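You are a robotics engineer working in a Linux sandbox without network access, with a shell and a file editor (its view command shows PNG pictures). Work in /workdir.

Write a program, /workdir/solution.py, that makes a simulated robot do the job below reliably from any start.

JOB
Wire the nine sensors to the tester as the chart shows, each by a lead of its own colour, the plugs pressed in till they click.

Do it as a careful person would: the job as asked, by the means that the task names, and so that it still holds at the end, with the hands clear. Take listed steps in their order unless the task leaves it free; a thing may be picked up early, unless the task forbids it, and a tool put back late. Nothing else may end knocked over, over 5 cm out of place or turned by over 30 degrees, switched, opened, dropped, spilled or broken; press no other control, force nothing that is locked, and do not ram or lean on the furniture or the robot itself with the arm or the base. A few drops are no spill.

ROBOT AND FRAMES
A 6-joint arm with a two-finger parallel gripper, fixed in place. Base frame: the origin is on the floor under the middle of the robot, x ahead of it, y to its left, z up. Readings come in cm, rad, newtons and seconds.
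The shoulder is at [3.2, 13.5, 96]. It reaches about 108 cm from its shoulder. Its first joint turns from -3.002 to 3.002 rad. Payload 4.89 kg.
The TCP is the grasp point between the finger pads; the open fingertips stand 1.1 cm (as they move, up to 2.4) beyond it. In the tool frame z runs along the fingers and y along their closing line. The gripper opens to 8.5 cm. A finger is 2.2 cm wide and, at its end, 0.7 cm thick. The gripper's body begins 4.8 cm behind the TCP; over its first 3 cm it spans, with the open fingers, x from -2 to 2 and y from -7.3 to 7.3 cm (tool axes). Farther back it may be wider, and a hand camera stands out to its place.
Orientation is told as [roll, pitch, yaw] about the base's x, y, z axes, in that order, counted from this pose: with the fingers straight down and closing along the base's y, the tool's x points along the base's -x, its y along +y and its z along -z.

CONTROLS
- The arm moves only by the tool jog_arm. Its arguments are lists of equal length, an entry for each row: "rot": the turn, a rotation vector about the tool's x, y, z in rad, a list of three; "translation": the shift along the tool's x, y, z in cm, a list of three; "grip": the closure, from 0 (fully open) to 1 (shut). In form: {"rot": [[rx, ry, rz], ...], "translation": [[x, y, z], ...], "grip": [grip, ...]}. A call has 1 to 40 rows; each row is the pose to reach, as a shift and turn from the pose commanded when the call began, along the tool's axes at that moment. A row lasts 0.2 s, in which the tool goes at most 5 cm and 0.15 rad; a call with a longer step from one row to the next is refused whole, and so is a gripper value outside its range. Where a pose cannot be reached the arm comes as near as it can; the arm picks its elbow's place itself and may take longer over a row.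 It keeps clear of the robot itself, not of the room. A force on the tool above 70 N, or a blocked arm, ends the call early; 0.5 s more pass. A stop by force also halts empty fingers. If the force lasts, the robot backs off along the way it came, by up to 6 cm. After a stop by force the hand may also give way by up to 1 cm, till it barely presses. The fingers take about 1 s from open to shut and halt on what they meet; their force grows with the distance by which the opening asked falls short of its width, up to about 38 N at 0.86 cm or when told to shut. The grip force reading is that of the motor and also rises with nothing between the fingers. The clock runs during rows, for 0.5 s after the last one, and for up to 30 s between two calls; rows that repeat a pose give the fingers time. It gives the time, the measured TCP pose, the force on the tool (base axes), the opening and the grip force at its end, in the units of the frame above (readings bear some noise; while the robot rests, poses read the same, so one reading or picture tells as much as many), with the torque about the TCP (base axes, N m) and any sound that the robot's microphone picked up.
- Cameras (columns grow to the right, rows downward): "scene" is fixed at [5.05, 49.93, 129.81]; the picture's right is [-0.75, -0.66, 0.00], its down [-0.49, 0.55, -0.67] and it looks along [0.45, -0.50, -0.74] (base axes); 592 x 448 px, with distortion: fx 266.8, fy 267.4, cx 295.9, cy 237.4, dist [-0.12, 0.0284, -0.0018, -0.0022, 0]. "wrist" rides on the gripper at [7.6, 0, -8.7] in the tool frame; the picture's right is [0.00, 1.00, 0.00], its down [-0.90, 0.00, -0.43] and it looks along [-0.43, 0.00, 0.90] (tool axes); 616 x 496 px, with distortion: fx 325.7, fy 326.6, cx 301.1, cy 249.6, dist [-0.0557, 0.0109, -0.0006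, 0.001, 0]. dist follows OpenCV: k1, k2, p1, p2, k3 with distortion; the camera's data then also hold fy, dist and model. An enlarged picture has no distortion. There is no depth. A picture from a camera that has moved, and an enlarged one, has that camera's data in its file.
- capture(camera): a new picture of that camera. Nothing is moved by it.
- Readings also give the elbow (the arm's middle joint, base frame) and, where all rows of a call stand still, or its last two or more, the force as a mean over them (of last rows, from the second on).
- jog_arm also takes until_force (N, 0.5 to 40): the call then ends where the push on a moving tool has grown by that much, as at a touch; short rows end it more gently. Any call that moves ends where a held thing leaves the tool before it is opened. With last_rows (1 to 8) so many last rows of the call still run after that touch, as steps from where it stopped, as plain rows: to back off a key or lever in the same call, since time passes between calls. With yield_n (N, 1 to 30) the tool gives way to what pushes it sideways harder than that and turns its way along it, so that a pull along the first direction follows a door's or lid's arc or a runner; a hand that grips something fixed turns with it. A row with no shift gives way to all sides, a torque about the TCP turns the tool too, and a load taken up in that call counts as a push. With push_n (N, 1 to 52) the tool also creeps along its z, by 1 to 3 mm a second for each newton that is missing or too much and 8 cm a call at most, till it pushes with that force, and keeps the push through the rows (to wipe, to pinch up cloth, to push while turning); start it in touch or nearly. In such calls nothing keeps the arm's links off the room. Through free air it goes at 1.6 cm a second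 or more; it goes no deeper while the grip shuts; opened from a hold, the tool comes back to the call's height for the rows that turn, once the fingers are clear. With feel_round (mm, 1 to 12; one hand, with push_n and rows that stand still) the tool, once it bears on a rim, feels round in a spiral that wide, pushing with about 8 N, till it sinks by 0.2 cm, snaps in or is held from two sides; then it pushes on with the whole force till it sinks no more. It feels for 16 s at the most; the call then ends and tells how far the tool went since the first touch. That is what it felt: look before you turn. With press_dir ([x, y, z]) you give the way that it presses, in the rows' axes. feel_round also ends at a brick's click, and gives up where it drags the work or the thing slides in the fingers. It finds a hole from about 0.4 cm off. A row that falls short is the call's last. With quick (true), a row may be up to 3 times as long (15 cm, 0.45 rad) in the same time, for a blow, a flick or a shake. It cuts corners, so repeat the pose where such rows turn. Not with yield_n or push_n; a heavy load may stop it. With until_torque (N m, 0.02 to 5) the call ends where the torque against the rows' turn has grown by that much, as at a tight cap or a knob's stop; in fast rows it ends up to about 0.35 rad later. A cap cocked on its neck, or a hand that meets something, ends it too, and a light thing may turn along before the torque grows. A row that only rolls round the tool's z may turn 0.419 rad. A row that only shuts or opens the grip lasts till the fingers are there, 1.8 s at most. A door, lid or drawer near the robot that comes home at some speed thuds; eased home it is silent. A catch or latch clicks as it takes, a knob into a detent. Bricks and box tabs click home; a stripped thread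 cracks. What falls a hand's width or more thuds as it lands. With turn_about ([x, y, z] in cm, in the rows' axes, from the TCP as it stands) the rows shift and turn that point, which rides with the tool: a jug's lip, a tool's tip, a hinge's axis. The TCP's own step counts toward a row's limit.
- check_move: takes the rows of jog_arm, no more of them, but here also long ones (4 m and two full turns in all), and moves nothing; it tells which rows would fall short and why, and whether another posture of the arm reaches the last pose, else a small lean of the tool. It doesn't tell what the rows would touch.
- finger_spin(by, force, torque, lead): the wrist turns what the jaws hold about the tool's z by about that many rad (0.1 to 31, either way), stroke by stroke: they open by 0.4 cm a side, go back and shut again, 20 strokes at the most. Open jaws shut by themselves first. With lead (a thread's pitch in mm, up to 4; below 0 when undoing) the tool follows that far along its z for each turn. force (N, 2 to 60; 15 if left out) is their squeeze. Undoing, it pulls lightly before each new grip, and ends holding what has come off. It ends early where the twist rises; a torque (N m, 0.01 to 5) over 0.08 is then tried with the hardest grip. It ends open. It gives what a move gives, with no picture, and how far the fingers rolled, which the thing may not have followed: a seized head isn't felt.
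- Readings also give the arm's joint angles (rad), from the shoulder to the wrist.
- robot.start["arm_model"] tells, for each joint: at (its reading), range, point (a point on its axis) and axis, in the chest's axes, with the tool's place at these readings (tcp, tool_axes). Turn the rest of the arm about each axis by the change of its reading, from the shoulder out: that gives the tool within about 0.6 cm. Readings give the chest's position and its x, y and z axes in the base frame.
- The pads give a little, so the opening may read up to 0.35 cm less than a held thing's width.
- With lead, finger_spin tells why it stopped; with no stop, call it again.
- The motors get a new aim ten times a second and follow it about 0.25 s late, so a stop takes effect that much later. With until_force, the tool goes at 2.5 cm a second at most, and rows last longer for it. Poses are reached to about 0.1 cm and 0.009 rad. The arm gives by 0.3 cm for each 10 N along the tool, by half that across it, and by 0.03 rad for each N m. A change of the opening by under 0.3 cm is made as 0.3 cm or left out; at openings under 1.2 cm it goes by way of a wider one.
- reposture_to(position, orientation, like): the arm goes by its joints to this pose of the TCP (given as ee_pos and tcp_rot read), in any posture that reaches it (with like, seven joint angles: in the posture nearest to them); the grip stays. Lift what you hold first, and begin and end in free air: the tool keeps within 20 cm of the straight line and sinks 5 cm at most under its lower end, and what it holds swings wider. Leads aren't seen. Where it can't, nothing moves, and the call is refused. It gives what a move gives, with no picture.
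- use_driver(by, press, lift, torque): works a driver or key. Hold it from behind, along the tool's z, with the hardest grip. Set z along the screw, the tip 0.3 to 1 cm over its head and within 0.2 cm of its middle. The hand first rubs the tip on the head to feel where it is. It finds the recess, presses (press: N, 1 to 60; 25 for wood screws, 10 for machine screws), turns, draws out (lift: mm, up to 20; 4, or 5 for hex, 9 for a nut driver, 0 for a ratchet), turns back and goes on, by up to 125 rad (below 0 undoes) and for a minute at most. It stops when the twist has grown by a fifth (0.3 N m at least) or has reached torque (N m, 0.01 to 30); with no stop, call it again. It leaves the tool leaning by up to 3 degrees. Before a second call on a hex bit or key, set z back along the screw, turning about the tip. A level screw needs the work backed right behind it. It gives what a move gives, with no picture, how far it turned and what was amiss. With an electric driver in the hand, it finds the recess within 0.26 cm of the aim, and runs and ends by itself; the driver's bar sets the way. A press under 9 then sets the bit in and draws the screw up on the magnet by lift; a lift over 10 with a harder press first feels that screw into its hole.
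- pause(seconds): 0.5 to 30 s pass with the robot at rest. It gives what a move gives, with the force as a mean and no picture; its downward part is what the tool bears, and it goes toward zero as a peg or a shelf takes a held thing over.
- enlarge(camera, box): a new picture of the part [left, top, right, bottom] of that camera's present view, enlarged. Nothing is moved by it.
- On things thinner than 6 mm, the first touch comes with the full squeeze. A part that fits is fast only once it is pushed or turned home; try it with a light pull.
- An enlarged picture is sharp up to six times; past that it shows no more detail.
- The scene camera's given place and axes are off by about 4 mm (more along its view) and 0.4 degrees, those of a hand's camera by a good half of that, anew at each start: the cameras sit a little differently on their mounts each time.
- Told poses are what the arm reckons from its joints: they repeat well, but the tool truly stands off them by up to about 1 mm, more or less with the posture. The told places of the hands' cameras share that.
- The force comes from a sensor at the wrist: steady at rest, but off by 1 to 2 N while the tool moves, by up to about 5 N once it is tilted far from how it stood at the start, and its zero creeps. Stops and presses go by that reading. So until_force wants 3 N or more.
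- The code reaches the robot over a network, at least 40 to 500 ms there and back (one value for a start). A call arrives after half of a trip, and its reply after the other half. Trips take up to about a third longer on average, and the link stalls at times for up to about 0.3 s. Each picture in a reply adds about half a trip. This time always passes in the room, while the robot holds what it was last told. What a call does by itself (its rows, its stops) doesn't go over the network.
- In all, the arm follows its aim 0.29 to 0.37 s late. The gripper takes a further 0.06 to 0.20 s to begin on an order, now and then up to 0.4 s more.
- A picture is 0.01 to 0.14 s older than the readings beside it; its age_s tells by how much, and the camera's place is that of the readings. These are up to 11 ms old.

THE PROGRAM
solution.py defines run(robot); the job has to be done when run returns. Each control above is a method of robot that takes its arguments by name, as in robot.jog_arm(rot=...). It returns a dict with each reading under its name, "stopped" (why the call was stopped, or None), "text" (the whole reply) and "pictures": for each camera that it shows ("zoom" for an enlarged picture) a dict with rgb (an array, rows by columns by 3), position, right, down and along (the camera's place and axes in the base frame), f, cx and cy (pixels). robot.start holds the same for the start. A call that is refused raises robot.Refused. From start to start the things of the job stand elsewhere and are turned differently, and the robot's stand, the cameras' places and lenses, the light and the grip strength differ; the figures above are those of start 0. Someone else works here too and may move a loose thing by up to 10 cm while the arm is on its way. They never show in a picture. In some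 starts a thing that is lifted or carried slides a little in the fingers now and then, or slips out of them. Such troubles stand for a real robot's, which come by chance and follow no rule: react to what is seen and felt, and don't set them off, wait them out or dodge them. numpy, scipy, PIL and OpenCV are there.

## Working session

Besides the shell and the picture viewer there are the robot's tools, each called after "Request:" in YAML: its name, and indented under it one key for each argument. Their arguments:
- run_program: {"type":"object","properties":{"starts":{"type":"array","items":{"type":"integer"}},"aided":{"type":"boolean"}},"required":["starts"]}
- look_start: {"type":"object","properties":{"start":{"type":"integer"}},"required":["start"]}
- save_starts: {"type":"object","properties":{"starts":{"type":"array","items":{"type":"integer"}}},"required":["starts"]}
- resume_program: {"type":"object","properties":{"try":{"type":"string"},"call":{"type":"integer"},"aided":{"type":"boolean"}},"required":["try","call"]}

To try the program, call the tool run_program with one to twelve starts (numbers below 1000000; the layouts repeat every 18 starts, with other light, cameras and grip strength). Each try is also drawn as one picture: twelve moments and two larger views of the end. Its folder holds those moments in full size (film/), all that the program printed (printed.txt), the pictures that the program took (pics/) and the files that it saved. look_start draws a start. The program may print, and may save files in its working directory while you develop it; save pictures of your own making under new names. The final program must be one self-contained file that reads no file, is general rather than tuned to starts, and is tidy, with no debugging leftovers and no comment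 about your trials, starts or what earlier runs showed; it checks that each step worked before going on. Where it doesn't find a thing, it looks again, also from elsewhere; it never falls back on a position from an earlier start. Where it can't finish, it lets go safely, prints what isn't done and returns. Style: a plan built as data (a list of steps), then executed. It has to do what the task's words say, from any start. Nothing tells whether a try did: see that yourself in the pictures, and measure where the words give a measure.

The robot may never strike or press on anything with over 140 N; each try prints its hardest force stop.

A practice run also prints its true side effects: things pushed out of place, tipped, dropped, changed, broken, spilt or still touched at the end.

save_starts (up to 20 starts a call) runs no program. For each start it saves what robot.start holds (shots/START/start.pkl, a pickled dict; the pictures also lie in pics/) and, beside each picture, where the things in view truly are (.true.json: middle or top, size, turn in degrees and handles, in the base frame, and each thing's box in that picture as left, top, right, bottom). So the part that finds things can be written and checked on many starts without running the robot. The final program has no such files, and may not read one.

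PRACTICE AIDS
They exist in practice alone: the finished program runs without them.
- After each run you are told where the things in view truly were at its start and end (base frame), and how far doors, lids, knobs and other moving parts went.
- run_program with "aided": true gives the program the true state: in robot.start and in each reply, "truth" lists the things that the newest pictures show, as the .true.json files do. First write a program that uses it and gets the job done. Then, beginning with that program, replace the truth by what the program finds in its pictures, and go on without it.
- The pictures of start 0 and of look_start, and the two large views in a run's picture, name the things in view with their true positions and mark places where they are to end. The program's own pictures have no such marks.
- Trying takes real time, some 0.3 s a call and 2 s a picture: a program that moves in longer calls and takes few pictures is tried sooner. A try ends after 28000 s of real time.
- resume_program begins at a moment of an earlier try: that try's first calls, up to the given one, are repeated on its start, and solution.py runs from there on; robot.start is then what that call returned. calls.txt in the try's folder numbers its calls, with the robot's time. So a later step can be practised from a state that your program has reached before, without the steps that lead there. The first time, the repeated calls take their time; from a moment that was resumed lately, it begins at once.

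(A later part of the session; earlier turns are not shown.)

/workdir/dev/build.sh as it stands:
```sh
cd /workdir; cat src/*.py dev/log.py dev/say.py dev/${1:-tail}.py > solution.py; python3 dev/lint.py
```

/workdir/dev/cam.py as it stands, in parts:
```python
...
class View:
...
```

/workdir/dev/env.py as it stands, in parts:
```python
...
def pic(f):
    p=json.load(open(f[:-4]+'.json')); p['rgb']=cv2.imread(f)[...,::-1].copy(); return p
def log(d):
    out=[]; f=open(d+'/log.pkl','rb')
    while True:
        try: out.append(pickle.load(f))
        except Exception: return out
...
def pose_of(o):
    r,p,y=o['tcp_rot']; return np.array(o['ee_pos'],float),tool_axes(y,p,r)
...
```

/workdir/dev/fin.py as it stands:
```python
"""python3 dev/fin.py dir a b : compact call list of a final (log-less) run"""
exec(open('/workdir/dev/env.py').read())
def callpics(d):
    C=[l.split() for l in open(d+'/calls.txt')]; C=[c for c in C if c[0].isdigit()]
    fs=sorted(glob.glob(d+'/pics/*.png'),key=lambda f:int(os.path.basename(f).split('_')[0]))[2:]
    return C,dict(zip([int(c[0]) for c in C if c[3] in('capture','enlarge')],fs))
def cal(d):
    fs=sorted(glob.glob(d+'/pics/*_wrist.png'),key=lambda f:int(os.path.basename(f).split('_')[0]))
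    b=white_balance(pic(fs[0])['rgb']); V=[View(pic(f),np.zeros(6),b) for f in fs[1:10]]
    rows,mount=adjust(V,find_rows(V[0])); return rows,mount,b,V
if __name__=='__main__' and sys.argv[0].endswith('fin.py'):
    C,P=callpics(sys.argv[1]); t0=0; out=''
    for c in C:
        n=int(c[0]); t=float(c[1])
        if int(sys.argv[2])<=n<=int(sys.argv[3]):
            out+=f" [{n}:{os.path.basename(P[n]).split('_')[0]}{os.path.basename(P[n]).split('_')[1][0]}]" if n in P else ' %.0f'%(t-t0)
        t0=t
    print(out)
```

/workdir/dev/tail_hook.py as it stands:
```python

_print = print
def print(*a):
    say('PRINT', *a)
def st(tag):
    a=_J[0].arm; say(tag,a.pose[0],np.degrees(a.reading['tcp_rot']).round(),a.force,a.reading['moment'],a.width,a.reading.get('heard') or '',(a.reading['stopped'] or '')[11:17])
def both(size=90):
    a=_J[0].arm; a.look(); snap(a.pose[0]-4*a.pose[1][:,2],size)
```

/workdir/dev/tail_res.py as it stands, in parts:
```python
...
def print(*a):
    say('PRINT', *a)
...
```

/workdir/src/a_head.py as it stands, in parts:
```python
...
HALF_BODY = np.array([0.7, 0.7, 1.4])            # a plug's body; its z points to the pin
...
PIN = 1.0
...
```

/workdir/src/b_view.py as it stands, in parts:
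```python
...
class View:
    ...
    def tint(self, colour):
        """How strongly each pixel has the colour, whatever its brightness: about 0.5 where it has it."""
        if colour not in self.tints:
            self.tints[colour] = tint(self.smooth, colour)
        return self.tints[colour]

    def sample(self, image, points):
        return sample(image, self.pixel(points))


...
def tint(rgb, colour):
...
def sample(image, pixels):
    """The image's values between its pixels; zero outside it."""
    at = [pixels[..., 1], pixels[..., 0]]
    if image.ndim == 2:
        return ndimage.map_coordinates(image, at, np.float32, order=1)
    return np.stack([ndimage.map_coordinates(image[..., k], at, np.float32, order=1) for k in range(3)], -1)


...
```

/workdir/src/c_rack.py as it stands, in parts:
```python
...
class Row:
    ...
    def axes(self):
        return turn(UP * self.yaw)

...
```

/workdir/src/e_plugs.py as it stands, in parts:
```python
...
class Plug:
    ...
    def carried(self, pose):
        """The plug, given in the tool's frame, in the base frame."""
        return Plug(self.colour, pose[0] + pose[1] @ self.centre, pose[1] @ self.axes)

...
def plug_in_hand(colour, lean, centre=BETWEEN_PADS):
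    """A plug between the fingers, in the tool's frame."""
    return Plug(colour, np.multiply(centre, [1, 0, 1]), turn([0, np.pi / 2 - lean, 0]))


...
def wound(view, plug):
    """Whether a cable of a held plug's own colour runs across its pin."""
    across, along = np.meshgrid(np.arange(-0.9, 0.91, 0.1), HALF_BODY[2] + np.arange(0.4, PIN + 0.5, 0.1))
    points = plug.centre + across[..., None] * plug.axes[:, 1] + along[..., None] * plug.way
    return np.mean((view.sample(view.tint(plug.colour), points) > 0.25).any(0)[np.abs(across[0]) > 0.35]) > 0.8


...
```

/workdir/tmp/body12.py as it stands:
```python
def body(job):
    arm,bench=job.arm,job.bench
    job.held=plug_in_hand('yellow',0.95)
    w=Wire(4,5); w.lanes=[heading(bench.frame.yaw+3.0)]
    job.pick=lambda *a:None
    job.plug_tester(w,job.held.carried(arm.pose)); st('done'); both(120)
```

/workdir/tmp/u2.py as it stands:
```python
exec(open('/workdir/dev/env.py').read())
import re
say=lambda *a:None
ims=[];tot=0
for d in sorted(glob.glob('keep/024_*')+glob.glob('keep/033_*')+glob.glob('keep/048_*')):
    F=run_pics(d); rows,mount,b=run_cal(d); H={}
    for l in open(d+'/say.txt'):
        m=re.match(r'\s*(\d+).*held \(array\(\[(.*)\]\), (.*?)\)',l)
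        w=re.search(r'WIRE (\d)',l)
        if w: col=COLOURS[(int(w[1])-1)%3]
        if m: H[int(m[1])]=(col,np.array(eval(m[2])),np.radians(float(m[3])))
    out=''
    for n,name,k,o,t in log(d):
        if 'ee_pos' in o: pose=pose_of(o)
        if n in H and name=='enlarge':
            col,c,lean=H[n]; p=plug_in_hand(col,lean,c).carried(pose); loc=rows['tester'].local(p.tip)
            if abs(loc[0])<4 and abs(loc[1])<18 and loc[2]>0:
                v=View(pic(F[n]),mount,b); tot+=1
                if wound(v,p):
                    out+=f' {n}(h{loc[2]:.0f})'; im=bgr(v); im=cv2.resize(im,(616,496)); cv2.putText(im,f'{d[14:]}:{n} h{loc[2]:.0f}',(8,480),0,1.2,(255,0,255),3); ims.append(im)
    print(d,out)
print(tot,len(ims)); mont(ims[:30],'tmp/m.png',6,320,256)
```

```bash
cd /workdir && ls runs | tail -5; ls runs/058_start208 runs/058_start208/pics; cat runs/058_start208/say.txt | head -40; cat dev/mkhook.py; cat tmp/fp.py; ls keep | tr '\n' ' '
```

```text
055_start209
055_start210
055_start211
057_start208
058_start208
runs/058_start208:
calls.txt
film
film.png
log.pkl
pics
printed.txt
say.txt
solution.py

runs/058_start208/pics:
099_zoom.json
099_zoom.png
101_zoom.json
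101_zoom.png
104_zoom.json
104_zoom.png
106_zoom.json
106_zoom.png
117_wrist.json
117_wrist.png
118_zoom.json
118_zoom.png
   2   215     3   held (array([-0.21, -0.02,  2.59]), 48.6) 0.93 0.38
   2   215     3   yaw -133.38 cost 1.18
   4   230    27   held (array([-0.21, -0.02,  2.59]), 48.6) 0.93 0.93
   6   238    43   held (array([-0.16,  0.09,  2.38]), 56.2) 0.95 0.9
   8   243    54   push 0.3 [ 0.03 -0.08 -0.65] [-0.5 -0.1  2.4] False
   9   246    59   push 0.3 [ 0.08  0.05 -1.11] [ 1.  -1.  22.2] True
  10   246    61   firm [ 0.09  0.04 -1.14] [-1.2 -0.7 23.3]
  14   257    71 done [ 82.09  -7.08 100.39] [   0.  -35. -134.] [-0.8 -0.4  1. ] [0.11, -0.17, 0.04] 2.6  
"""python3 dev/mkhook.py body.py : resume build that knows several runs, told apart by the pose"""
exec(open('/workdir/dev/fin.py').read())
import base64
CASES=eval(open('/workdir/dev/hookcases.txt').read()); out=[]
for d,call,*given in CASES:
    f=f'/workdir/tmp/hook_{d}_{call}.pkl'
    if not os.path.exists(f):
        rows,mount,b,V=cal('keep/'+d); chart=read_chart(V[3],rows['tester']); L=log('keep/'+d) if not given else [(0,'start',{},pickle.load(open(f'shots/{d[9:]}/start.pkl','rb')),0)]
        st=L[0][3]; st.pop('truth',None); seated={}; link=Linkage(st)
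        for c,p in st['pictures'].items(): p['rgb']=pic(f'keep/{d}/pics/000_{c}.png')['rgb'].shape
        for n,name,k,o,t in L:
            if n<=call and 'ee_pos' in o:
                pose=pose_of(o)
                if 'snap' in str(o.get('heard')):
                    c=pose[0]+pose[1]@[-.5,0,2.3]
                    seated[min(((k,i) for k in rows for i in range(9)),key=lambda e:np.linalg.norm(rows[e[0]].socket(e[1])-c))]=link.angles(pose)[0]
        if given:
            seated=given[0]; P=callpics('keep/'+d)[1]; v=View(pic(P[max(n for n in P if n<=call)])); pose=[v.position+v.axes@[0,3.1,11.1]]
        pickle.dump((pose[0],st,{k:(r.middle,r.yaw) for k,r in rows.items()},mount,b,(chart.origin,chart.axes,chart.wiring),seated),open(f,'wb'))
    out.append(pickle.load(open(f,'rb')))
open('/workdir/dev/tail_res.py','w').write(open('/workdir/dev/tail_hook.py').read()+f'''
import base64 as _b64
_BLOB={base64.b64encode(pickle.dumps(out))!r}
def run(robot):
    import traceback
    robot = _R[0] = Logged(robot)
    try:
        now=robot.pause(seconds=0.5)
        _,st,rows,mount,bal,chart,seated=min(_pickle.loads(_b64.b64decode(_BLOB)),key=lambda c:np.linalg.norm(c[0]-now['ee_pos']))
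        for p in st['pictures'].values(): p['rgb']=np.zeros(p['rgb'],np.uint8)
        robot.start=st
        job=_J[0]=Job(robot); arm=job.arm; arm.mount,arm.balance=mount,bal
        arm.note(now); arm.aim=arm.pose; arm.opening=arm.width*(arm.width>2)
        job.bench=Bench(arm.linkage,{{k:Row(*r) for k,r in rows.items()}},Chart(*chart))
        job.bench.seated=seated; arm.latched=len(seated)
        body(job)
    except Exception:
        say(traceback.format_exc()[-600:])
'''+open(sys.argv[1]).read())
os.system('sh /workdir/dev/build.sh tail_res')
"""python3 tmp/fp.py dir cols w n1 n2 ..: montage of pictures by call number of a log-less run"""
import sys
A=sys.argv[1:]; sys.argv=['x']
exec(open('/workdir/dev/fin.py').read())
C,P=callpics(A[0]); ims=[]
for n in A[3:]:
    im=cv2.imread(P[int(n)]); im=cv2.resize(im,(616,496),interpolation=cv2.INTER_AREA); cv2.putText(im,n,(8,30),0,1,(255,0,255),2); ims.append(im)
mont(ims,'/workdir/tmp/m.png',int(A[1]),int(A[2]),int(int(A[2])*.8))
024_start24 024_start30 024_start33 024_start34 025_start109 025_start111 025_start118 025_start119 027_start119 028_start119 029_start119 030_start119 033_start118 033_start119 033_start32 033_start35 033_start38 033_start43 033_start45 033_start70 034_start119 035_start32 036_start45 037_start43 048_start54 048_start55 048_start57 048_start58 048_start59 048_start60 048_start62 048_start63 048_start65 048_start66 048_start67 048_start69 055_start200 055_start201 055_start202 055_start203 055_start204 055_start205 055_start206 055_start207 055_start208 055_start209 055_start210 055_start211 
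```

```bash
cd /workdir && python3 dev/mont.py 3 520 runs/058_start208/pics/*.png; cat dev/mont.py | head -20
```

```text
import sys, cv2, numpy as np
def mont(files,out,cols=3,w=616,h=496):
    ims=[]
    for f in files:
        im=cv2.imread(f) if isinstance(f,str) else f
        s=min(w/im.shape[1],h/im.shape[0])
        im=cv2.resize(im,None,fx=s,fy=s,interpolation=cv2.INTER_AREA if s<1 else cv2.INTER_CUBIC)
        c=np.zeros((h,w,3),np.uint8); c[:min(h,im.shape[0]),:min(w,im.shape[1])]=im[:h,:w]
        if isinstance(f,str): cv2.putText(c,f.split('/')[-1][:-4],(5,16),0,0.5,(255,0,255),1)
        ims.append(c)
    while len(ims)%cols: ims.append(np.zeros((h,w,3),np.uint8))
    cv2.imwrite(out,np.vstack([np.hstack(ims[i:i+cols]) for i in range(0,len(ims),cols)]))
if __name__=='__main__':
    cols=int(sys.argv[1]); w=int(sys.argv[2])
    mont(sys.argv[3:],'/workdir/tmp/m.png',cols,w,int(w*496/616))
```

View /workdir/tmp/m.png

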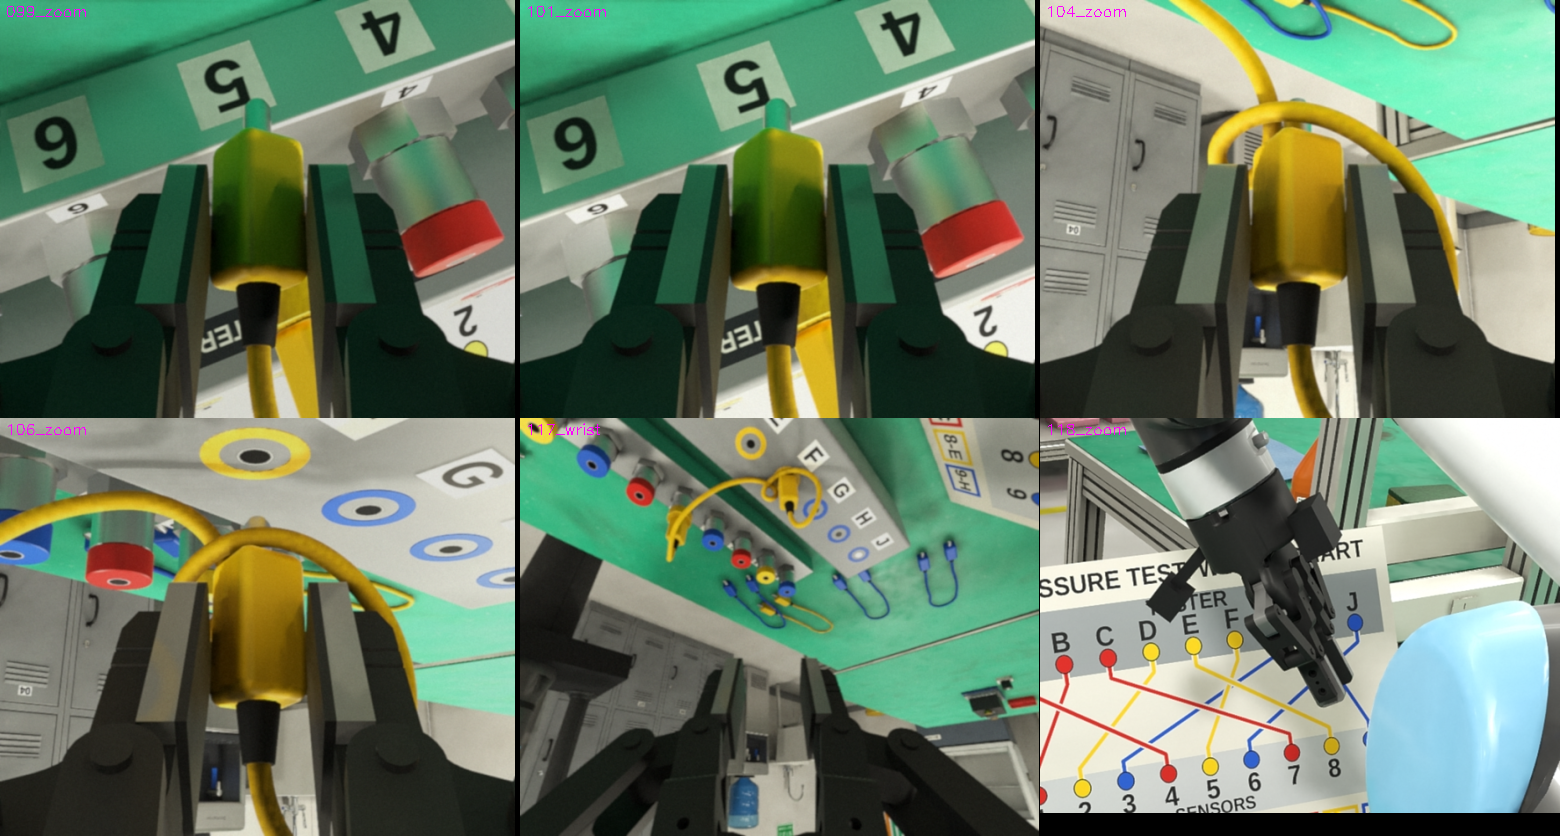

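```bash
cd /workdir && cat > tmp/u3.py <<'EOF'
exec(open('/workdir/dev/fin.py').read())
say=lambda *a:None
rows,mount,b,V=cal('keep/055_start208')
d='runs/058_start208'
H={4:([-0.21,-0.02,2.59],48.6,'104'),6:([-0.16,0.09,2.38],56.2,'106')}
for n,name,k,o,t in log(d):
    if 'ee_pos' in o: pose=pose_of(o)
    if n in H:
        c,lean,f=H[n]; p=plug_in_hand('yellow',np.radians(lean),c).carried(pose); v=View(pic(f'{d}/pics/{f}_zoom.png'),mount,b)
        across, along = np.meshgrid(np.arange(-1.2, 1.21, 0.1), HALF_BODY[2] + np.arange(-0.5, PIN + 0.5, 0.1))
        points = p.centre + across[..., None] * p.axes[:, 1] + along[..., None] * p.way
        m=v.sample(v.tint('yellow'),points)>0.25
        for a,r in zip(along[::-1,0]-1.4,m[::-1]): print(f'{a:5.1f}',''.join('#' if x else '.' for x in r))
        print(wound(v,p))
EOF
python3 tmp/u3.py
```

```text
  1.4 ..#####..................
  1.3 ...####..................
  1.2 ...#####.................
  1.1 ....####.................
  1.0 ....####.................
  0.9 .....###.................
  0.8 .....####..##............
  0.7 ....#############........
  0.6 ..##################.....
  0.5 ######################...
  0.4 ########################.
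  0.3 #########.####..#########
  0.2 ###...########.....######
  0.1 ##....##########.....####
  0.0 #.....##############...##
 -0.1 ......###############...#
 -0.2 .....################....
 -0.3 ....##################...
 -0.4 ....##################...
 -0.5 ....##################...
True
  1.4 .........................
  1.3 .........................
  1.2 .........................
  1.1 #........................
  1.0 ##.......................
  0.9 ###.........###..........
  0.8 ####........###..........
  0.7 #####....##########......
  0.6 ######################...
  0.5 .#######################.
  0.4 ..#######################
  0.3 ..############..#########
  0.2 .################...#####
  0.1 ####################..###
  0.0 #####################...#
 -0.1 ####.#################...
 -0.2 ######################...
 -0.3 #########################
 -0.4 ######################...
 -0.5 ...###################...
True
```

```bash
cd /workdir && grep -n "wound\|unwind" runs/058_start208/solution.py | cut -c1-160; grep -n "wound\|unwind" src/*.py | cut -c1-160; cat dev/log.py dev/say.py dev/tail_hook.py | cut -c1-200
```

```text
676:def wound(view, plug):
1743:    def unwind(self, end, wished_yaw):
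1772:            tangled = wound(view, self.held.carried(arm.pose))
1781:            if other_yaws and tangled and wound(view, self.held.carried(arm.pose)):
1782:                yaw = self.unwind(end, other_yaws.pop(0))
src/e_plugs.py:298:def wound(view, plug):
src/i_job.py:420:    def unwind(self, end, wished_yaw):
src/i_job.py:449:            tangled = wound(view, self.held.carried(arm.pose))
src/i_job.py:458:            if other_yaws and tangled and wound(view, self.held.carried(arm.pose)):
src/i_job.py:459:                yaw = self.unwind(end, other_yaws.pop(0))


import pickle as _pickle, time as _time
np.set_printoptions(precision=2, suppress=True, linewidth=200)
class Logged:
    def __init__(s, robot):
        s.r = robot; s.start = robot.start; s.Refused = robot.Refused; s.n = 0
        s.f = open('log.pkl', 'wb'); s.t0 = _time.time(); s.dump('start', {}, robot.start)
    def dump(s, name, k, o):
        o = dict(o); s.clock = o.get('clock', s.__dict__.get('clock', 0))
        o['pictures'] = {c: {a: (b if a != 'rgb' else None) for a, b in p.items()} for c, p in (o.get('pictures') or {}).items()}
        _pickle.dump((s.n, name, k, o, _time.time() - s.t0), s.f); s.f.flush()
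    def __getattr__(s, name):
        def call(**k):
            if _time.time() - s.t0 > 5400 and name == 'jog_arm': raise RuntimeError('dev time limit')
            o = getattr(s.r, name)(**k); s.n += 1; s.dump(name, k, o); return o
        return call
_R = [None]
_J = [None]
def say(*a):
    r = _R[0]
    with open('say.txt', 'a') as f:
        _print('%4d %5.0f %5.0f' % (r.n, r.clock, _time.time() - r.t0), *[round(float(x), 2) if isinstance(x, (float, np.floating)) else x for x in a], file=f)
def snap(point, size=130):
    v = View(_R[0].start['pictures']['scene'])
    h = np.array([0.5, 0.4]) * size; m = np.clip(v.pixel(point), h + 1, np.array([591, 447]) - h)
    return _R[0].enlarge(camera='scene', box=[int(e) for e in (*(m - h), *(m + h))])

def say_mate(bench, wire, plug):
    anchor, lane, side = bench.socket(wire.ends[0]), wire.lane, np.sign(wire.lane @ bench.frame.axes[:, 1])
    plug and say("  MATE along", (plug.centre - anchor) @ lane, "front", (plug.centre - anchor) @ np.cross(UP, lane) * side, "turn", side * np.degrees(wrap(yaw_of(plug.way) - yaw_of(lane))), "dip", np

_print = print
def print(*a):
    say('PRINT', *a)
def st(tag):
    a=_J[0].arm; say(tag,a.pose[0],np.degrees(a.reading['tcp_rot']).round(),a.force,a.reading['moment'],a.width,a.reading.get('heard') or '',(a.reading['stopped'] or '')[11:17])
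def both(size=90):
    a=_J[0].arm; a.look(); snap(a.pose[0]-4*a.pose[1][:,2],size)
```

```bash
cd /workdir && cat src/b_view.py src/f_arm.py
```

```text
# ---------------------------------------------------------------- pictures

class View:
    """A picture with its camera. mount is the camera's error on its bracket: a shift and a turn."""

    def __init__(self, picture, mount=np.zeros(6), balance=1.0):
        self.rgb = (picture["rgb"] * balance).astype(np.float32)
        self.smooth = cv2.GaussianBlur(self.rgb, (0, 0), 0.6)
        left, _, right = np.linalg.svd(np.array([picture[k] for k in ("right", "down", "along")], float).T)
        self.told = np.array(picture["position"], float), left @ right
        self.focal = np.array([picture["f"], picture.get("fy", picture["f"])], float)
        self.centre = np.array([picture["cx"], picture["cy"]], float)
        self.dist = np.array(picture.get("dist", np.zeros(5)), float)
        self.tints = {}
        self.remount(mount)

    def remount(self, mount):
        position, axes = self.told
        self.position = position + axes @ mount[:3]
        self.axes = axes @ turn(mount[3:])

    def distort(self, q):
        k1, k2, p1, p2, k3 = self.dist
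        x, y = q[..., 0], q[..., 1]
        r2 = np.minimum(x * x + y * y, 4.0)
        gain = 1 + r2 * (k1 + r2 * (k2 + r2 * k3))
        return np.stack([x * gain + 2 * p1 * x * y + p2 * (r2 + 2 * x * x),
                         y * gain + 2 * p2 * x * y + p1 * (r2 + 2 * y * y)], -1)

    def pixel(self, points):
        c = (np.asarray(points, float) - self.position) @ self.axes
        q = np.clip(c[..., :2] / np.maximum(c[..., 2:], 1e-3), -9, 9)
        return self.distort(q) * self.focal + self.centre

    def ray(self, pixels):
        seen = (np.asarray(pixels, float) - self.centre) / self.focal
        q = seen
        for _ in range(8):
            q = q + seen - self.distort(q)
        return unit(np.concatenate([q, np.ones_like(q[..., :1])], -1) @ self.axes.T)

    def at_height(self, pixels, z):
        ray = self.ray(pixels)
        return self.position + ray * (z - self.position[2]) / np.minimum(ray[..., 2:], -1e-3)

    def scale(self, point):
        """Pixels per cm at a point."""
        return self.focal[0] / max((point - self.position) @ self.axes[:, 2], 1.0)

    def shows(self, points, margin=2):
        p = self.pixel(points)
        return np.all((p >= margin) & (p < np.array(self.rgb.shape[1::-1]) - 1 - margin), -1)

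    def tint(self, colour):
        """How strongly each pixel has the colour, whatever its brightness: about 0.5 where it has it."""
        if colour not in self.tints:
            self.tints[colour] = tint(self.smooth, colour)
        return self.tints[colour]

    def sample(self, image, points):
        return sample(image, self.pixel(points))


def white_balance(rgb):
    """Channel gains that make the picture's nearly grey parts grey."""
    pixels = rgb.reshape(-1, 3).astype(float)
    top = pixels.max(1)
    greys = pixels[(top > 60) & (top < 240) & (pixels.min(1) > 0.7 * top)]
    return greys.mean() / greys.mean(0) if len(greys) > 1000 else np.ones(3)


def tint(rgb, colour):
    r, g, b = np.moveaxis(np.asarray(rgb, np.float32), -1, 0)
    if colour == "red":
        excess = r - np.maximum(1.3 * g, b)
    elif colour == "yellow":
        excess = np.minimum(np.minimum(r, g) - b, 3 * g - 1.5 * r)
    elif colour == "blue":
        excess = np.minimum(b - r, 1.3 * (b - g))
    else:
        excess = np.minimum(g - r, 2.5 * (g - b))
    return excess / (np.maximum(np.maximum(r, g), b) + 12)


def sample(image, pixels):
    """The image's values between its pixels; zero outside it."""
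    at = [pixels[..., 1], pixels[..., 0]]
    if image.ndim == 2:
        return ndimage.map_coordinates(image, at, np.float32, order=1)
    return np.stack([ndimage.map_coordinates(image[..., k], at, np.float32, order=1) for k in range(3)], -1)


def disc(radius):
    size = 2 * max(int(round(radius)), 1) + 1
    return cv2.getStructuringElement(cv2.MORPH_ELLIPSE, (size, size))


def work_centre(view):
    """Roughly where the coloured things on the green bench are, or None."""
    x, y = np.meshgrid(np.arange(-60, 110, 0.5), np.arange(-110, 110, 0.5), indexing="ij")
    ground = np.stack([x, y, np.full_like(x, BENCH_Z + 1)], -1)
    green = (view.sample(view.tint("green"), ground) > 0.25).astype(np.uint8)
    bench = ndimage.binary_fill_holes(cv2.morphologyEx(green, cv2.MORPH_CLOSE, disc(12)))
    bench &= (np.hypot(x, y) > 35) & (np.hypot(x, y) < 100)
    middles = []
    for colour in COLOURS:
        spots = ground[bench & (view.sample(view.tint(colour), ground) > 0.2)]
        if len(spots) > 10:
            middles.append(np.median(spots, 0))
    return np.mean(middles, 0) if middles else None


# ---------------------------------------------------------------- the arm

class Linkage:
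    """Where the arm's wrist and elbow are for a pose of the tool, in the posture that it starts in."""

    def __init__(self, reading):
        model = reading["arm_model"]
        point = np.array(model["point"]) + reading["chest position"]
        side = np.array(model["axis"][1])
        self.base = point[0]
        self.wrist_offset = (point[5] - point[0]) @ side
        self.upper_arm = np.linalg.norm(np.cross(point[3] - point[1], side))
        self.forearm = np.linalg.norm(np.cross(point[4] - point[3], side))
        self.wrist_link = abs((point[6] - point[5]) @ model["axis"][5])
        self.tool_link = abs((np.add(model["tcp"], reading["chest position"]) - point[5]) @ model["axis"][6])
        self.spin_limit = model["range"][6][1]

    def bearing(self, wrist):
        """The way the arm points when its wrist is at a place."""
        radius = np.linalg.norm((wrist - self.base)[:2])
        return yaw_of(wrist - self.base) - np.arcsin(min(self.wrist_offset / radius, 1.0))

    def solve(self, pose):
        """Points along the wrist and forearm, or None if the pose is out of reach."""
        position, axes = pose
        wrist = position - self.tool_link * axes[:, 2]
        side = np.cross(UP, heading(self.bearing(wrist)))
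        if np.linalg.norm((wrist - self.base)[:2]) < self.wrist_offset + 14 or abs(side @ axes[:, 2]) > 0.95:
            return None
        back = unit(np.cross(side, axes[:, 2]))
        bend = wrist + self.wrist_link * back
        end = bend - self.wrist_offset * side
        span = np.linalg.norm(end - self.base)
        spin = -np.arctan2(back @ axes[:, 1], back @ axes[:, 0])
        shortest = 22 if end[2] > self.base[2] else 31
        if not shortest < span < self.upper_arm + self.forearm - 1.0 or abs(spin) > self.spin_limit - 0.12:
            return None
        along = (end - self.base) / span
        share = (span ** 2 + self.upper_arm ** 2 - self.forearm ** 2) / (2 * span)
        elbow = self.base + share * along + np.sqrt(self.upper_arm ** 2 - share ** 2) * np.cross(along, side)
        if side @ axes[:, 2] < -0.8 and back @ unit(end - elbow) > -0.85:     # the hand folds against the forearm
            return None
        return np.array([wrist, (wrist + bend) / 2, bend, (bend + end) / 2, end, (3 * end + elbow) / 4])

    def reaches(self, pose):
        return self.solve(pose) is not None

    def angles(self, pose):
        """Yaw, pitch and roll, with the yaw counted on from the arm's bearing so that it never wraps."""
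        roll, pitch, yaw = Rotation.from_matrix(pose[1] @ TOOL_DOWN).as_euler("xyz")
        middle = self.bearing(pose[0] - self.tool_link * pose[1][:, 2])
        return np.array([middle + wrap(yaw - middle), pitch, roll])

    def rows(self, poses, step=4.5, swing=0.13, eased=False):
        """Poses from just after the first through the others, at most step and swing apart.

        Eased rows change their speed slowly, so that a hanging lead does not swing."""
        states = [np.concatenate([pose[0], self.angles(pose)]) for pose in poses]
        rows = states[:1]
        for start, goal in zip(states, states[1:]):
            change = np.abs(goal - start)
            angle = np.linalg.norm(change[3:]) + 0.6 * min(change[3], change[5])     # yaw and roll may add up
            count = max(np.linalg.norm(change[:3]) / step, angle / swing, 1)
            rows += list(np.linspace(start, goal, int(np.ceil(count)) + 1)[1:])
        for span in (4, 5) if eased else ():
            padded = np.pad(rows, ((span - 1, span - 1), (0, 0)), "edge")
            rows = np.lib.stride_tricks.sliding_window_view(padded, span, axis=0).mean(-1)
        return [(row[:3], tool_axes(*row[3:])) for row in rows[1:]]


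class Arm:
    """The robot's controls, in base-frame poses."""

    def __init__(self, robot):
        self.robot = robot
        self.linkage = Linkage(robot.start)
        self.mount = np.zeros(6)
        self.balance = white_balance(robot.start["pictures"]["wrist"]["rgb"])
        self.clicked = False
        self.latched = 0      # plugs that were heard to click in, less those heard to pop out
        self.note(robot.start)
        self.aim = self.pose
        self.opening = min(self.width, FULL_OPENING)

    def note(self, reading):
        self.reading = reading
        roll, pitch, yaw = reading["tcp_rot"]
        self.pose = np.array(reading["ee_pos"], float), tool_axes(yaw, pitch, roll)
        self.force = np.array(reading["ft_force"], float)
        self.width = reading["width"]
        heard = str(reading.get("heard")).replace("click", "snap")
        self.clicked |= "snap" in heard
        self.latched += heard.count("snap") - heard.count("pop")

    def jog(self, poses, **options):
        """One call with a row for each pose. Tells whether it got to the last one."""
        position, axes = self.aim
        grip = float(np.clip(1 - self.opening / FULL_OPENING, 0, 1))
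        try:
            self.note(self.robot.jog_arm(rot=[turn_between(axes, r).tolist() for _, r in poses],
                                         translation=[((p - position) @ axes).tolist() for p, _ in poses],
                                         grip=[grip] * len(poses), **options))
        except self.robot.Refused as refusal:
            raise Trouble(f"a move was refused ({refusal})") from refusal
        lag, twist = self.pose[0] - poses[-1][0], turn_between(poses[-1][1], self.pose[1])
        arrived = not self.reading["stopped"] and "out of reach" not in self.reading["text"]
        if not arrived or np.linalg.norm(lag) > 1.0 + 0.05 * np.linalg.norm(self.force):
            self.aim = self.pose
        elif np.linalg.norm(poses[-1][0] - position) > 3:
            self.aim = (poses[-1][0] + np.clip(lag / 3, -0.3, 0.3),
                        poses[-1][1] @ turn(np.clip(twist / 3, -0.008, 0.008)))
        else:
            self.aim = poses[-1]
        return arrived

    def move(self, *goals, step=4.5, swing=0.13, eased=False, **options):
        """Go through the poses on straight lines. Tells whether it got to the last one."""
        poses = self.linkage.rows((self.aim, *goals), step, swing, eased)
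        while poses:
            # Tilting shifts the force reading, so a call that stops on force may not tilt far.
            tilted = [axes[2] @ self.aim[1][2] < 0.8 and "until_force" in options for _, axes in poses[:40]]
            count = (tilted + [True]).index(True)
            if not self.jog(poses[:count], **options):
                return False
            del poses[:count]
        return True

    def set_opening(self, opening):
        self.opening = opening
        self.jog([self.aim])

    def look(self):
        return View(self.robot.capture(camera="wrist")["pictures"]["wrist"], self.mount, self.balance)

    def look_closely(self, point, size=240):
        """An enlarged wrist picture about a point."""
        start = self.robot.start
        roll, pitch, yaw = start["tcp_rot"]
        in_tool = (point - self.pose[0]) @ self.pose[1]
        middle = View(start["pictures"]["wrist"]).pixel(start["ee_pos"] + tool_axes(yaw, pitch, roll) @ in_tool)
        half = np.array([0.5, 0.4]) * size
        middle = np.clip(middle, half, np.array(start["pictures"]["wrist"]["rgb"].shape[1::-1]) - half - 1)
        box = [int(edge) for edge in (*(middle - half), *(middle + half))]
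        return View(self.robot.enlarge(camera="wrist", box=box)["pictures"]["zoom"], self.mount, self.balance)
```

```bash
cd /workdir && python3 - <<'EOF'
exec(open('dev/env.py').read())
print([ (n,o['width']) for n,name,k,o,t in log('runs/058_start208') if 'width' in o][:6])
EOF
sed -i 's/across\[..., None\] \* plug.axes\[:, 1\] + along/across[..., None] * view.axes[:, 0] + along/' src/e_plugs.py && grep -n "view.axes\[:, 0\] + along" src/e_plugs.py && python3 tmp/u2.py | tail -1 && python3 dev/mkhook.py tmp/body12.py | tail -3
```

```text
[(0, 1.92), (1, 1.92), (3, 1.92), (5, 1.92), (7, 1.92), (8, 1.92)]
301:    points = plug.centre + across[..., None] * view.axes[:, 0] + along[..., None] * plug.way
374 27
```

```bash
cd /workdir && python3 tmp/u2.py | grep "(h" | cut -c1-150
```

```text
keep/033_start118  517(h13)
keep/033_start119  304(h1)
keep/033_start32  57(h13) 320(h13) 373(h13)
keep/033_start35  234(h13) 341(h13) 447(h13)
keep/033_start43  594(h1) 617(h1)
keep/033_start45  427(h1)
keep/033_start70  512(h13)
keep/048_start54  335(h1)
keep/048_start57  322(h13) 482(h13)
keep/048_start58  274(h13)
keep/048_start59  373(h13) 498(h13)
keep/048_start60  322(h13) 500(h13)
keep/048_start62  163(h13) 399(h13)
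keep/048_start65  236(h1) 576(h1) 641(h1)
keep/048_start66  495(h13)
keep/048_start67  165(h1)
```

Request:
resume_program:
  try: "055_start208"
  call: 77
  aided: true

```text
start 208: the program ran to its end; ended at 287 s after 22 calls; force stops 0; side effects: none; picture: runs/059_start208/film.png
truly, at the start (base frame, cm): red lead middle [60.9, 19.4, 74.3]; red plug middle [61.0, 9.9, 74.7], turned -79.0 degrees; red plug middle [64.9, 10.8, 74.7], turned -42.0 degrees; yellow lead middle [54.6, 22.1, 74.3]; yellow plug middle [53.3, 12.7, 74.7], turned -87.0 degrees; yellow plug middle [57.3, 13.0, 74.7], turned -51.0 degrees; blue lead middle [57.9, -30.3, 74.5]; blue plug middle [59.2, -20.8, 74.7], turned 141.0 degrees; blue plug middle [62.8, -22.5, 74.7], turned -27.0 degrees; red lead middle [75.7, 29.5, 74.3]; red plug middle [69.9, 22.0, 74.7], turned -117.0 degrees; red plug middle [73.5, 20.3, 74.7], turned -81.0 degrees; yellow lead middle [56.6, -19.4, 74.5]; yellow plug middle [55.8, -13.9, 74.7], turned 60.0 degrees; yellow plug middle [59.8, -13.7, 74.7], turned -22.0 degrees; blue lead middle [74.1, -41.6, 74.3]
truly, at the end (base frame, cm): red lead middle [60.9, 19.4, 74.3]; red plug middle [61.0, 9.9, 74.7], turned -79.0 degrees; red plug middle [64.9, 10.8, 74.7], turned -42.0 degrees; yellow lead middle [54.6, 22.1, 74.3]; yellow plug middle [53.3, 12.7, 74.7], turned -87.0 degrees; yellow plug middle [57.3, 13.0, 74.7], turned -51.0 degrees; blue lead middle [57.9, -30.3, 74.5]; blue plug middle [59.2, -20.8, 74.7], turned -18.0 degrees; blue plug middle [62.8, -22.5, 74.7], turned -27.0 degrees; red lead middle [75.7, 29.5, 74.3]; red plug middle [69.9, 22.0, 74.7], turned -117.0 degrees; red plug middle [73.5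, 20.3, 74.7], turned -81.0 degrees; yellow lead middle [75.5, -8.9, 87.3]; yellow plug middle [70.5, -6.0, 82.1], turned 143.0 degrees; yellow plug middle [81.0, -10.0, 82.4], turned -69.0 degrees; blue lead middle [74.1, -41.6, 74.3]
```

```bash
cd /workdir && cat runs/059_start208/say.txt; python3 dev/mont.py 3 480 $(ls runs/059_start208/pics/*.png | tail -6)
```

```text
   2   215     3   held (array([-0.21, -0.02,  2.59]), 48.7) 0.93 0.38
   2   215     3   yaw -133.38 cost 1.18
   4   230    29   held (array([-0.21, -0.02,  2.59]), 48.7) 0.93 0.91
   6   238    46   held (array([-0.21, -0.02,  2.59]), 48.7) 0.93 0.9
   6   238    46   UNWIND [-133.39  110.87]
   9   258    85   held (array([-0.21, -0.02,  2.59]), 48.7) 0.93 0.87
  12   268   102   held (array([-0.21, -0.02,  2.59]), 48.7) 0.93 0.89
  14   273   108   push 0.3 [ 0.01  0.08 -0.71] [-0.4  0.4  1.1] False
  15   276   111   push 0.3 [ 0.11  0.09 -1.27] [ 3.1  1.3 21.4] True
  16   276   112   firm [ 0.14  0.1  -1.28] [-3.1  3.2 26. ]
  20   287   117 done [ 79.65 -14.4   99.83] [ -1. -42. 111.] [-1.2  0.5  0. ] [-0.06, -0.08, -0.12] 2.6  
```

View /workdir/tmp/m.png

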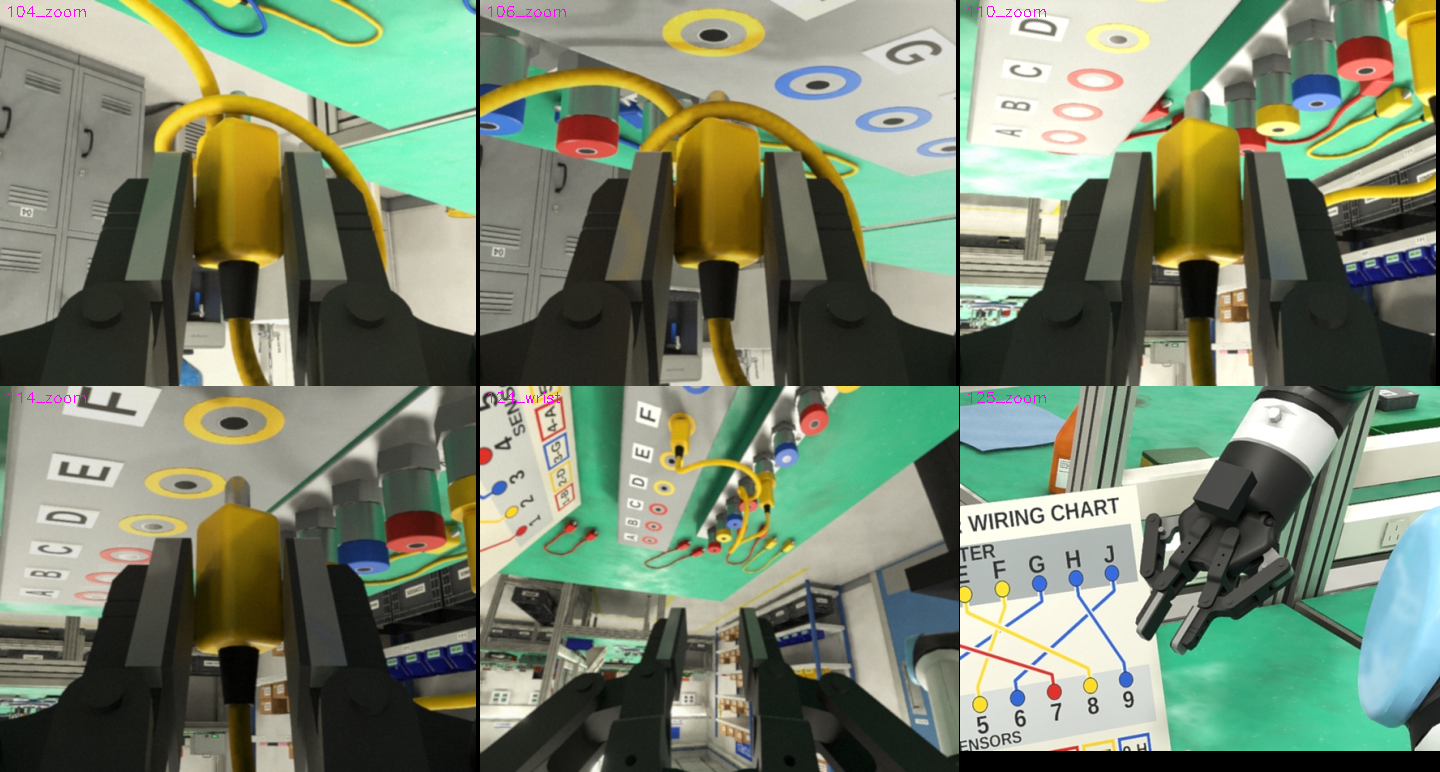

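```bash
cd /workdir && cat keep/055_start201/printed.txt; cat dev/fin.py; wc -l keep/055_start201/calls.txt; tail -3 keep/055_start201/calls.txt | cut -c1-200; for s in 200 202 203 204 205 206 207 209 210 211; do echo $s $(wc -l < keep/055_start$s/calls.txt) $(cat keep/055_start$s/printed.txt | tr '\n' ' '); done
```

```text
Not wired: 9-H.
"""python3 dev/fin.py dir a b : compact call list of a final (log-less) run"""
exec(open('/workdir/dev/env.py').read())
def callpics(d):
    C=[l.split() for l in open(d+'/calls.txt')]; C=[c for c in C if c[0].isdigit()]
    fs=sorted(glob.glob(d+'/pics/*.png'),key=lambda f:int(os.path.basename(f).split('_')[0]))[2:]
    return C,dict(zip([int(c[0]) for c in C if c[3] in('capture','enlarge')],fs))
def cal(d):
    fs=sorted(glob.glob(d+'/pics/*_wrist.png'),key=lambda f:int(os.path.basename(f).split('_')[0]))
    b=white_balance(pic(fs[0])['rgb']); V=[View(pic(f),np.zeros(6),b) for f in fs[1:10]]
    rows,mount=adjust(V,find_rows(V[0])); return rows,mount,b,V
if __name__=='__main__' and sys.argv[0].endswith('fin.py'):
    C,P=callpics(sys.argv[1]); t0=0; out=''
    for c in C:
        n=int(c[0]); t=float(c[1])
        if int(sys.argv[2])<=n<=int(sys.argv[3]):
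            out+=f" [{n}:{os.path.basename(P[n]).split('_')[0]}{os.path.basename(P[n]).split('_')[1][0]}]" if n in P else ' %.0f'%(t-t0)
        t0=t
    print(out)
627 keep/055_start201/calls.txt
625 1549.1 s capture
626 1565.4 s jog_arm
627 1567.6 s jog_arm
200 560 Another attempt at 4-A: the fingers did not get hold of the plug. All nine sensors are wired.
202 517 All nine sensors are wired.
203 527 All nine sensors are wired.
204 540 All nine sensors are wired.
205 581 Another attempt at 9-H: the plug is not where it was. Another attempt at 6-J: the fingers did not get hold of the plug. Another attempt at 6-J: the fingers did not get hold of the plug. Another attempt at 1-B: the plug is not where it was. All nine sensors are wired.
206 540 All nine sensors are wired.
207 590 All nine sensors are wired.
209 585 Another attempt at 7-C: the plug is not where it was. All nine sensors are wired.
210 535 All nine sensors are wired.
211 601 All nine sensors are wired.
```

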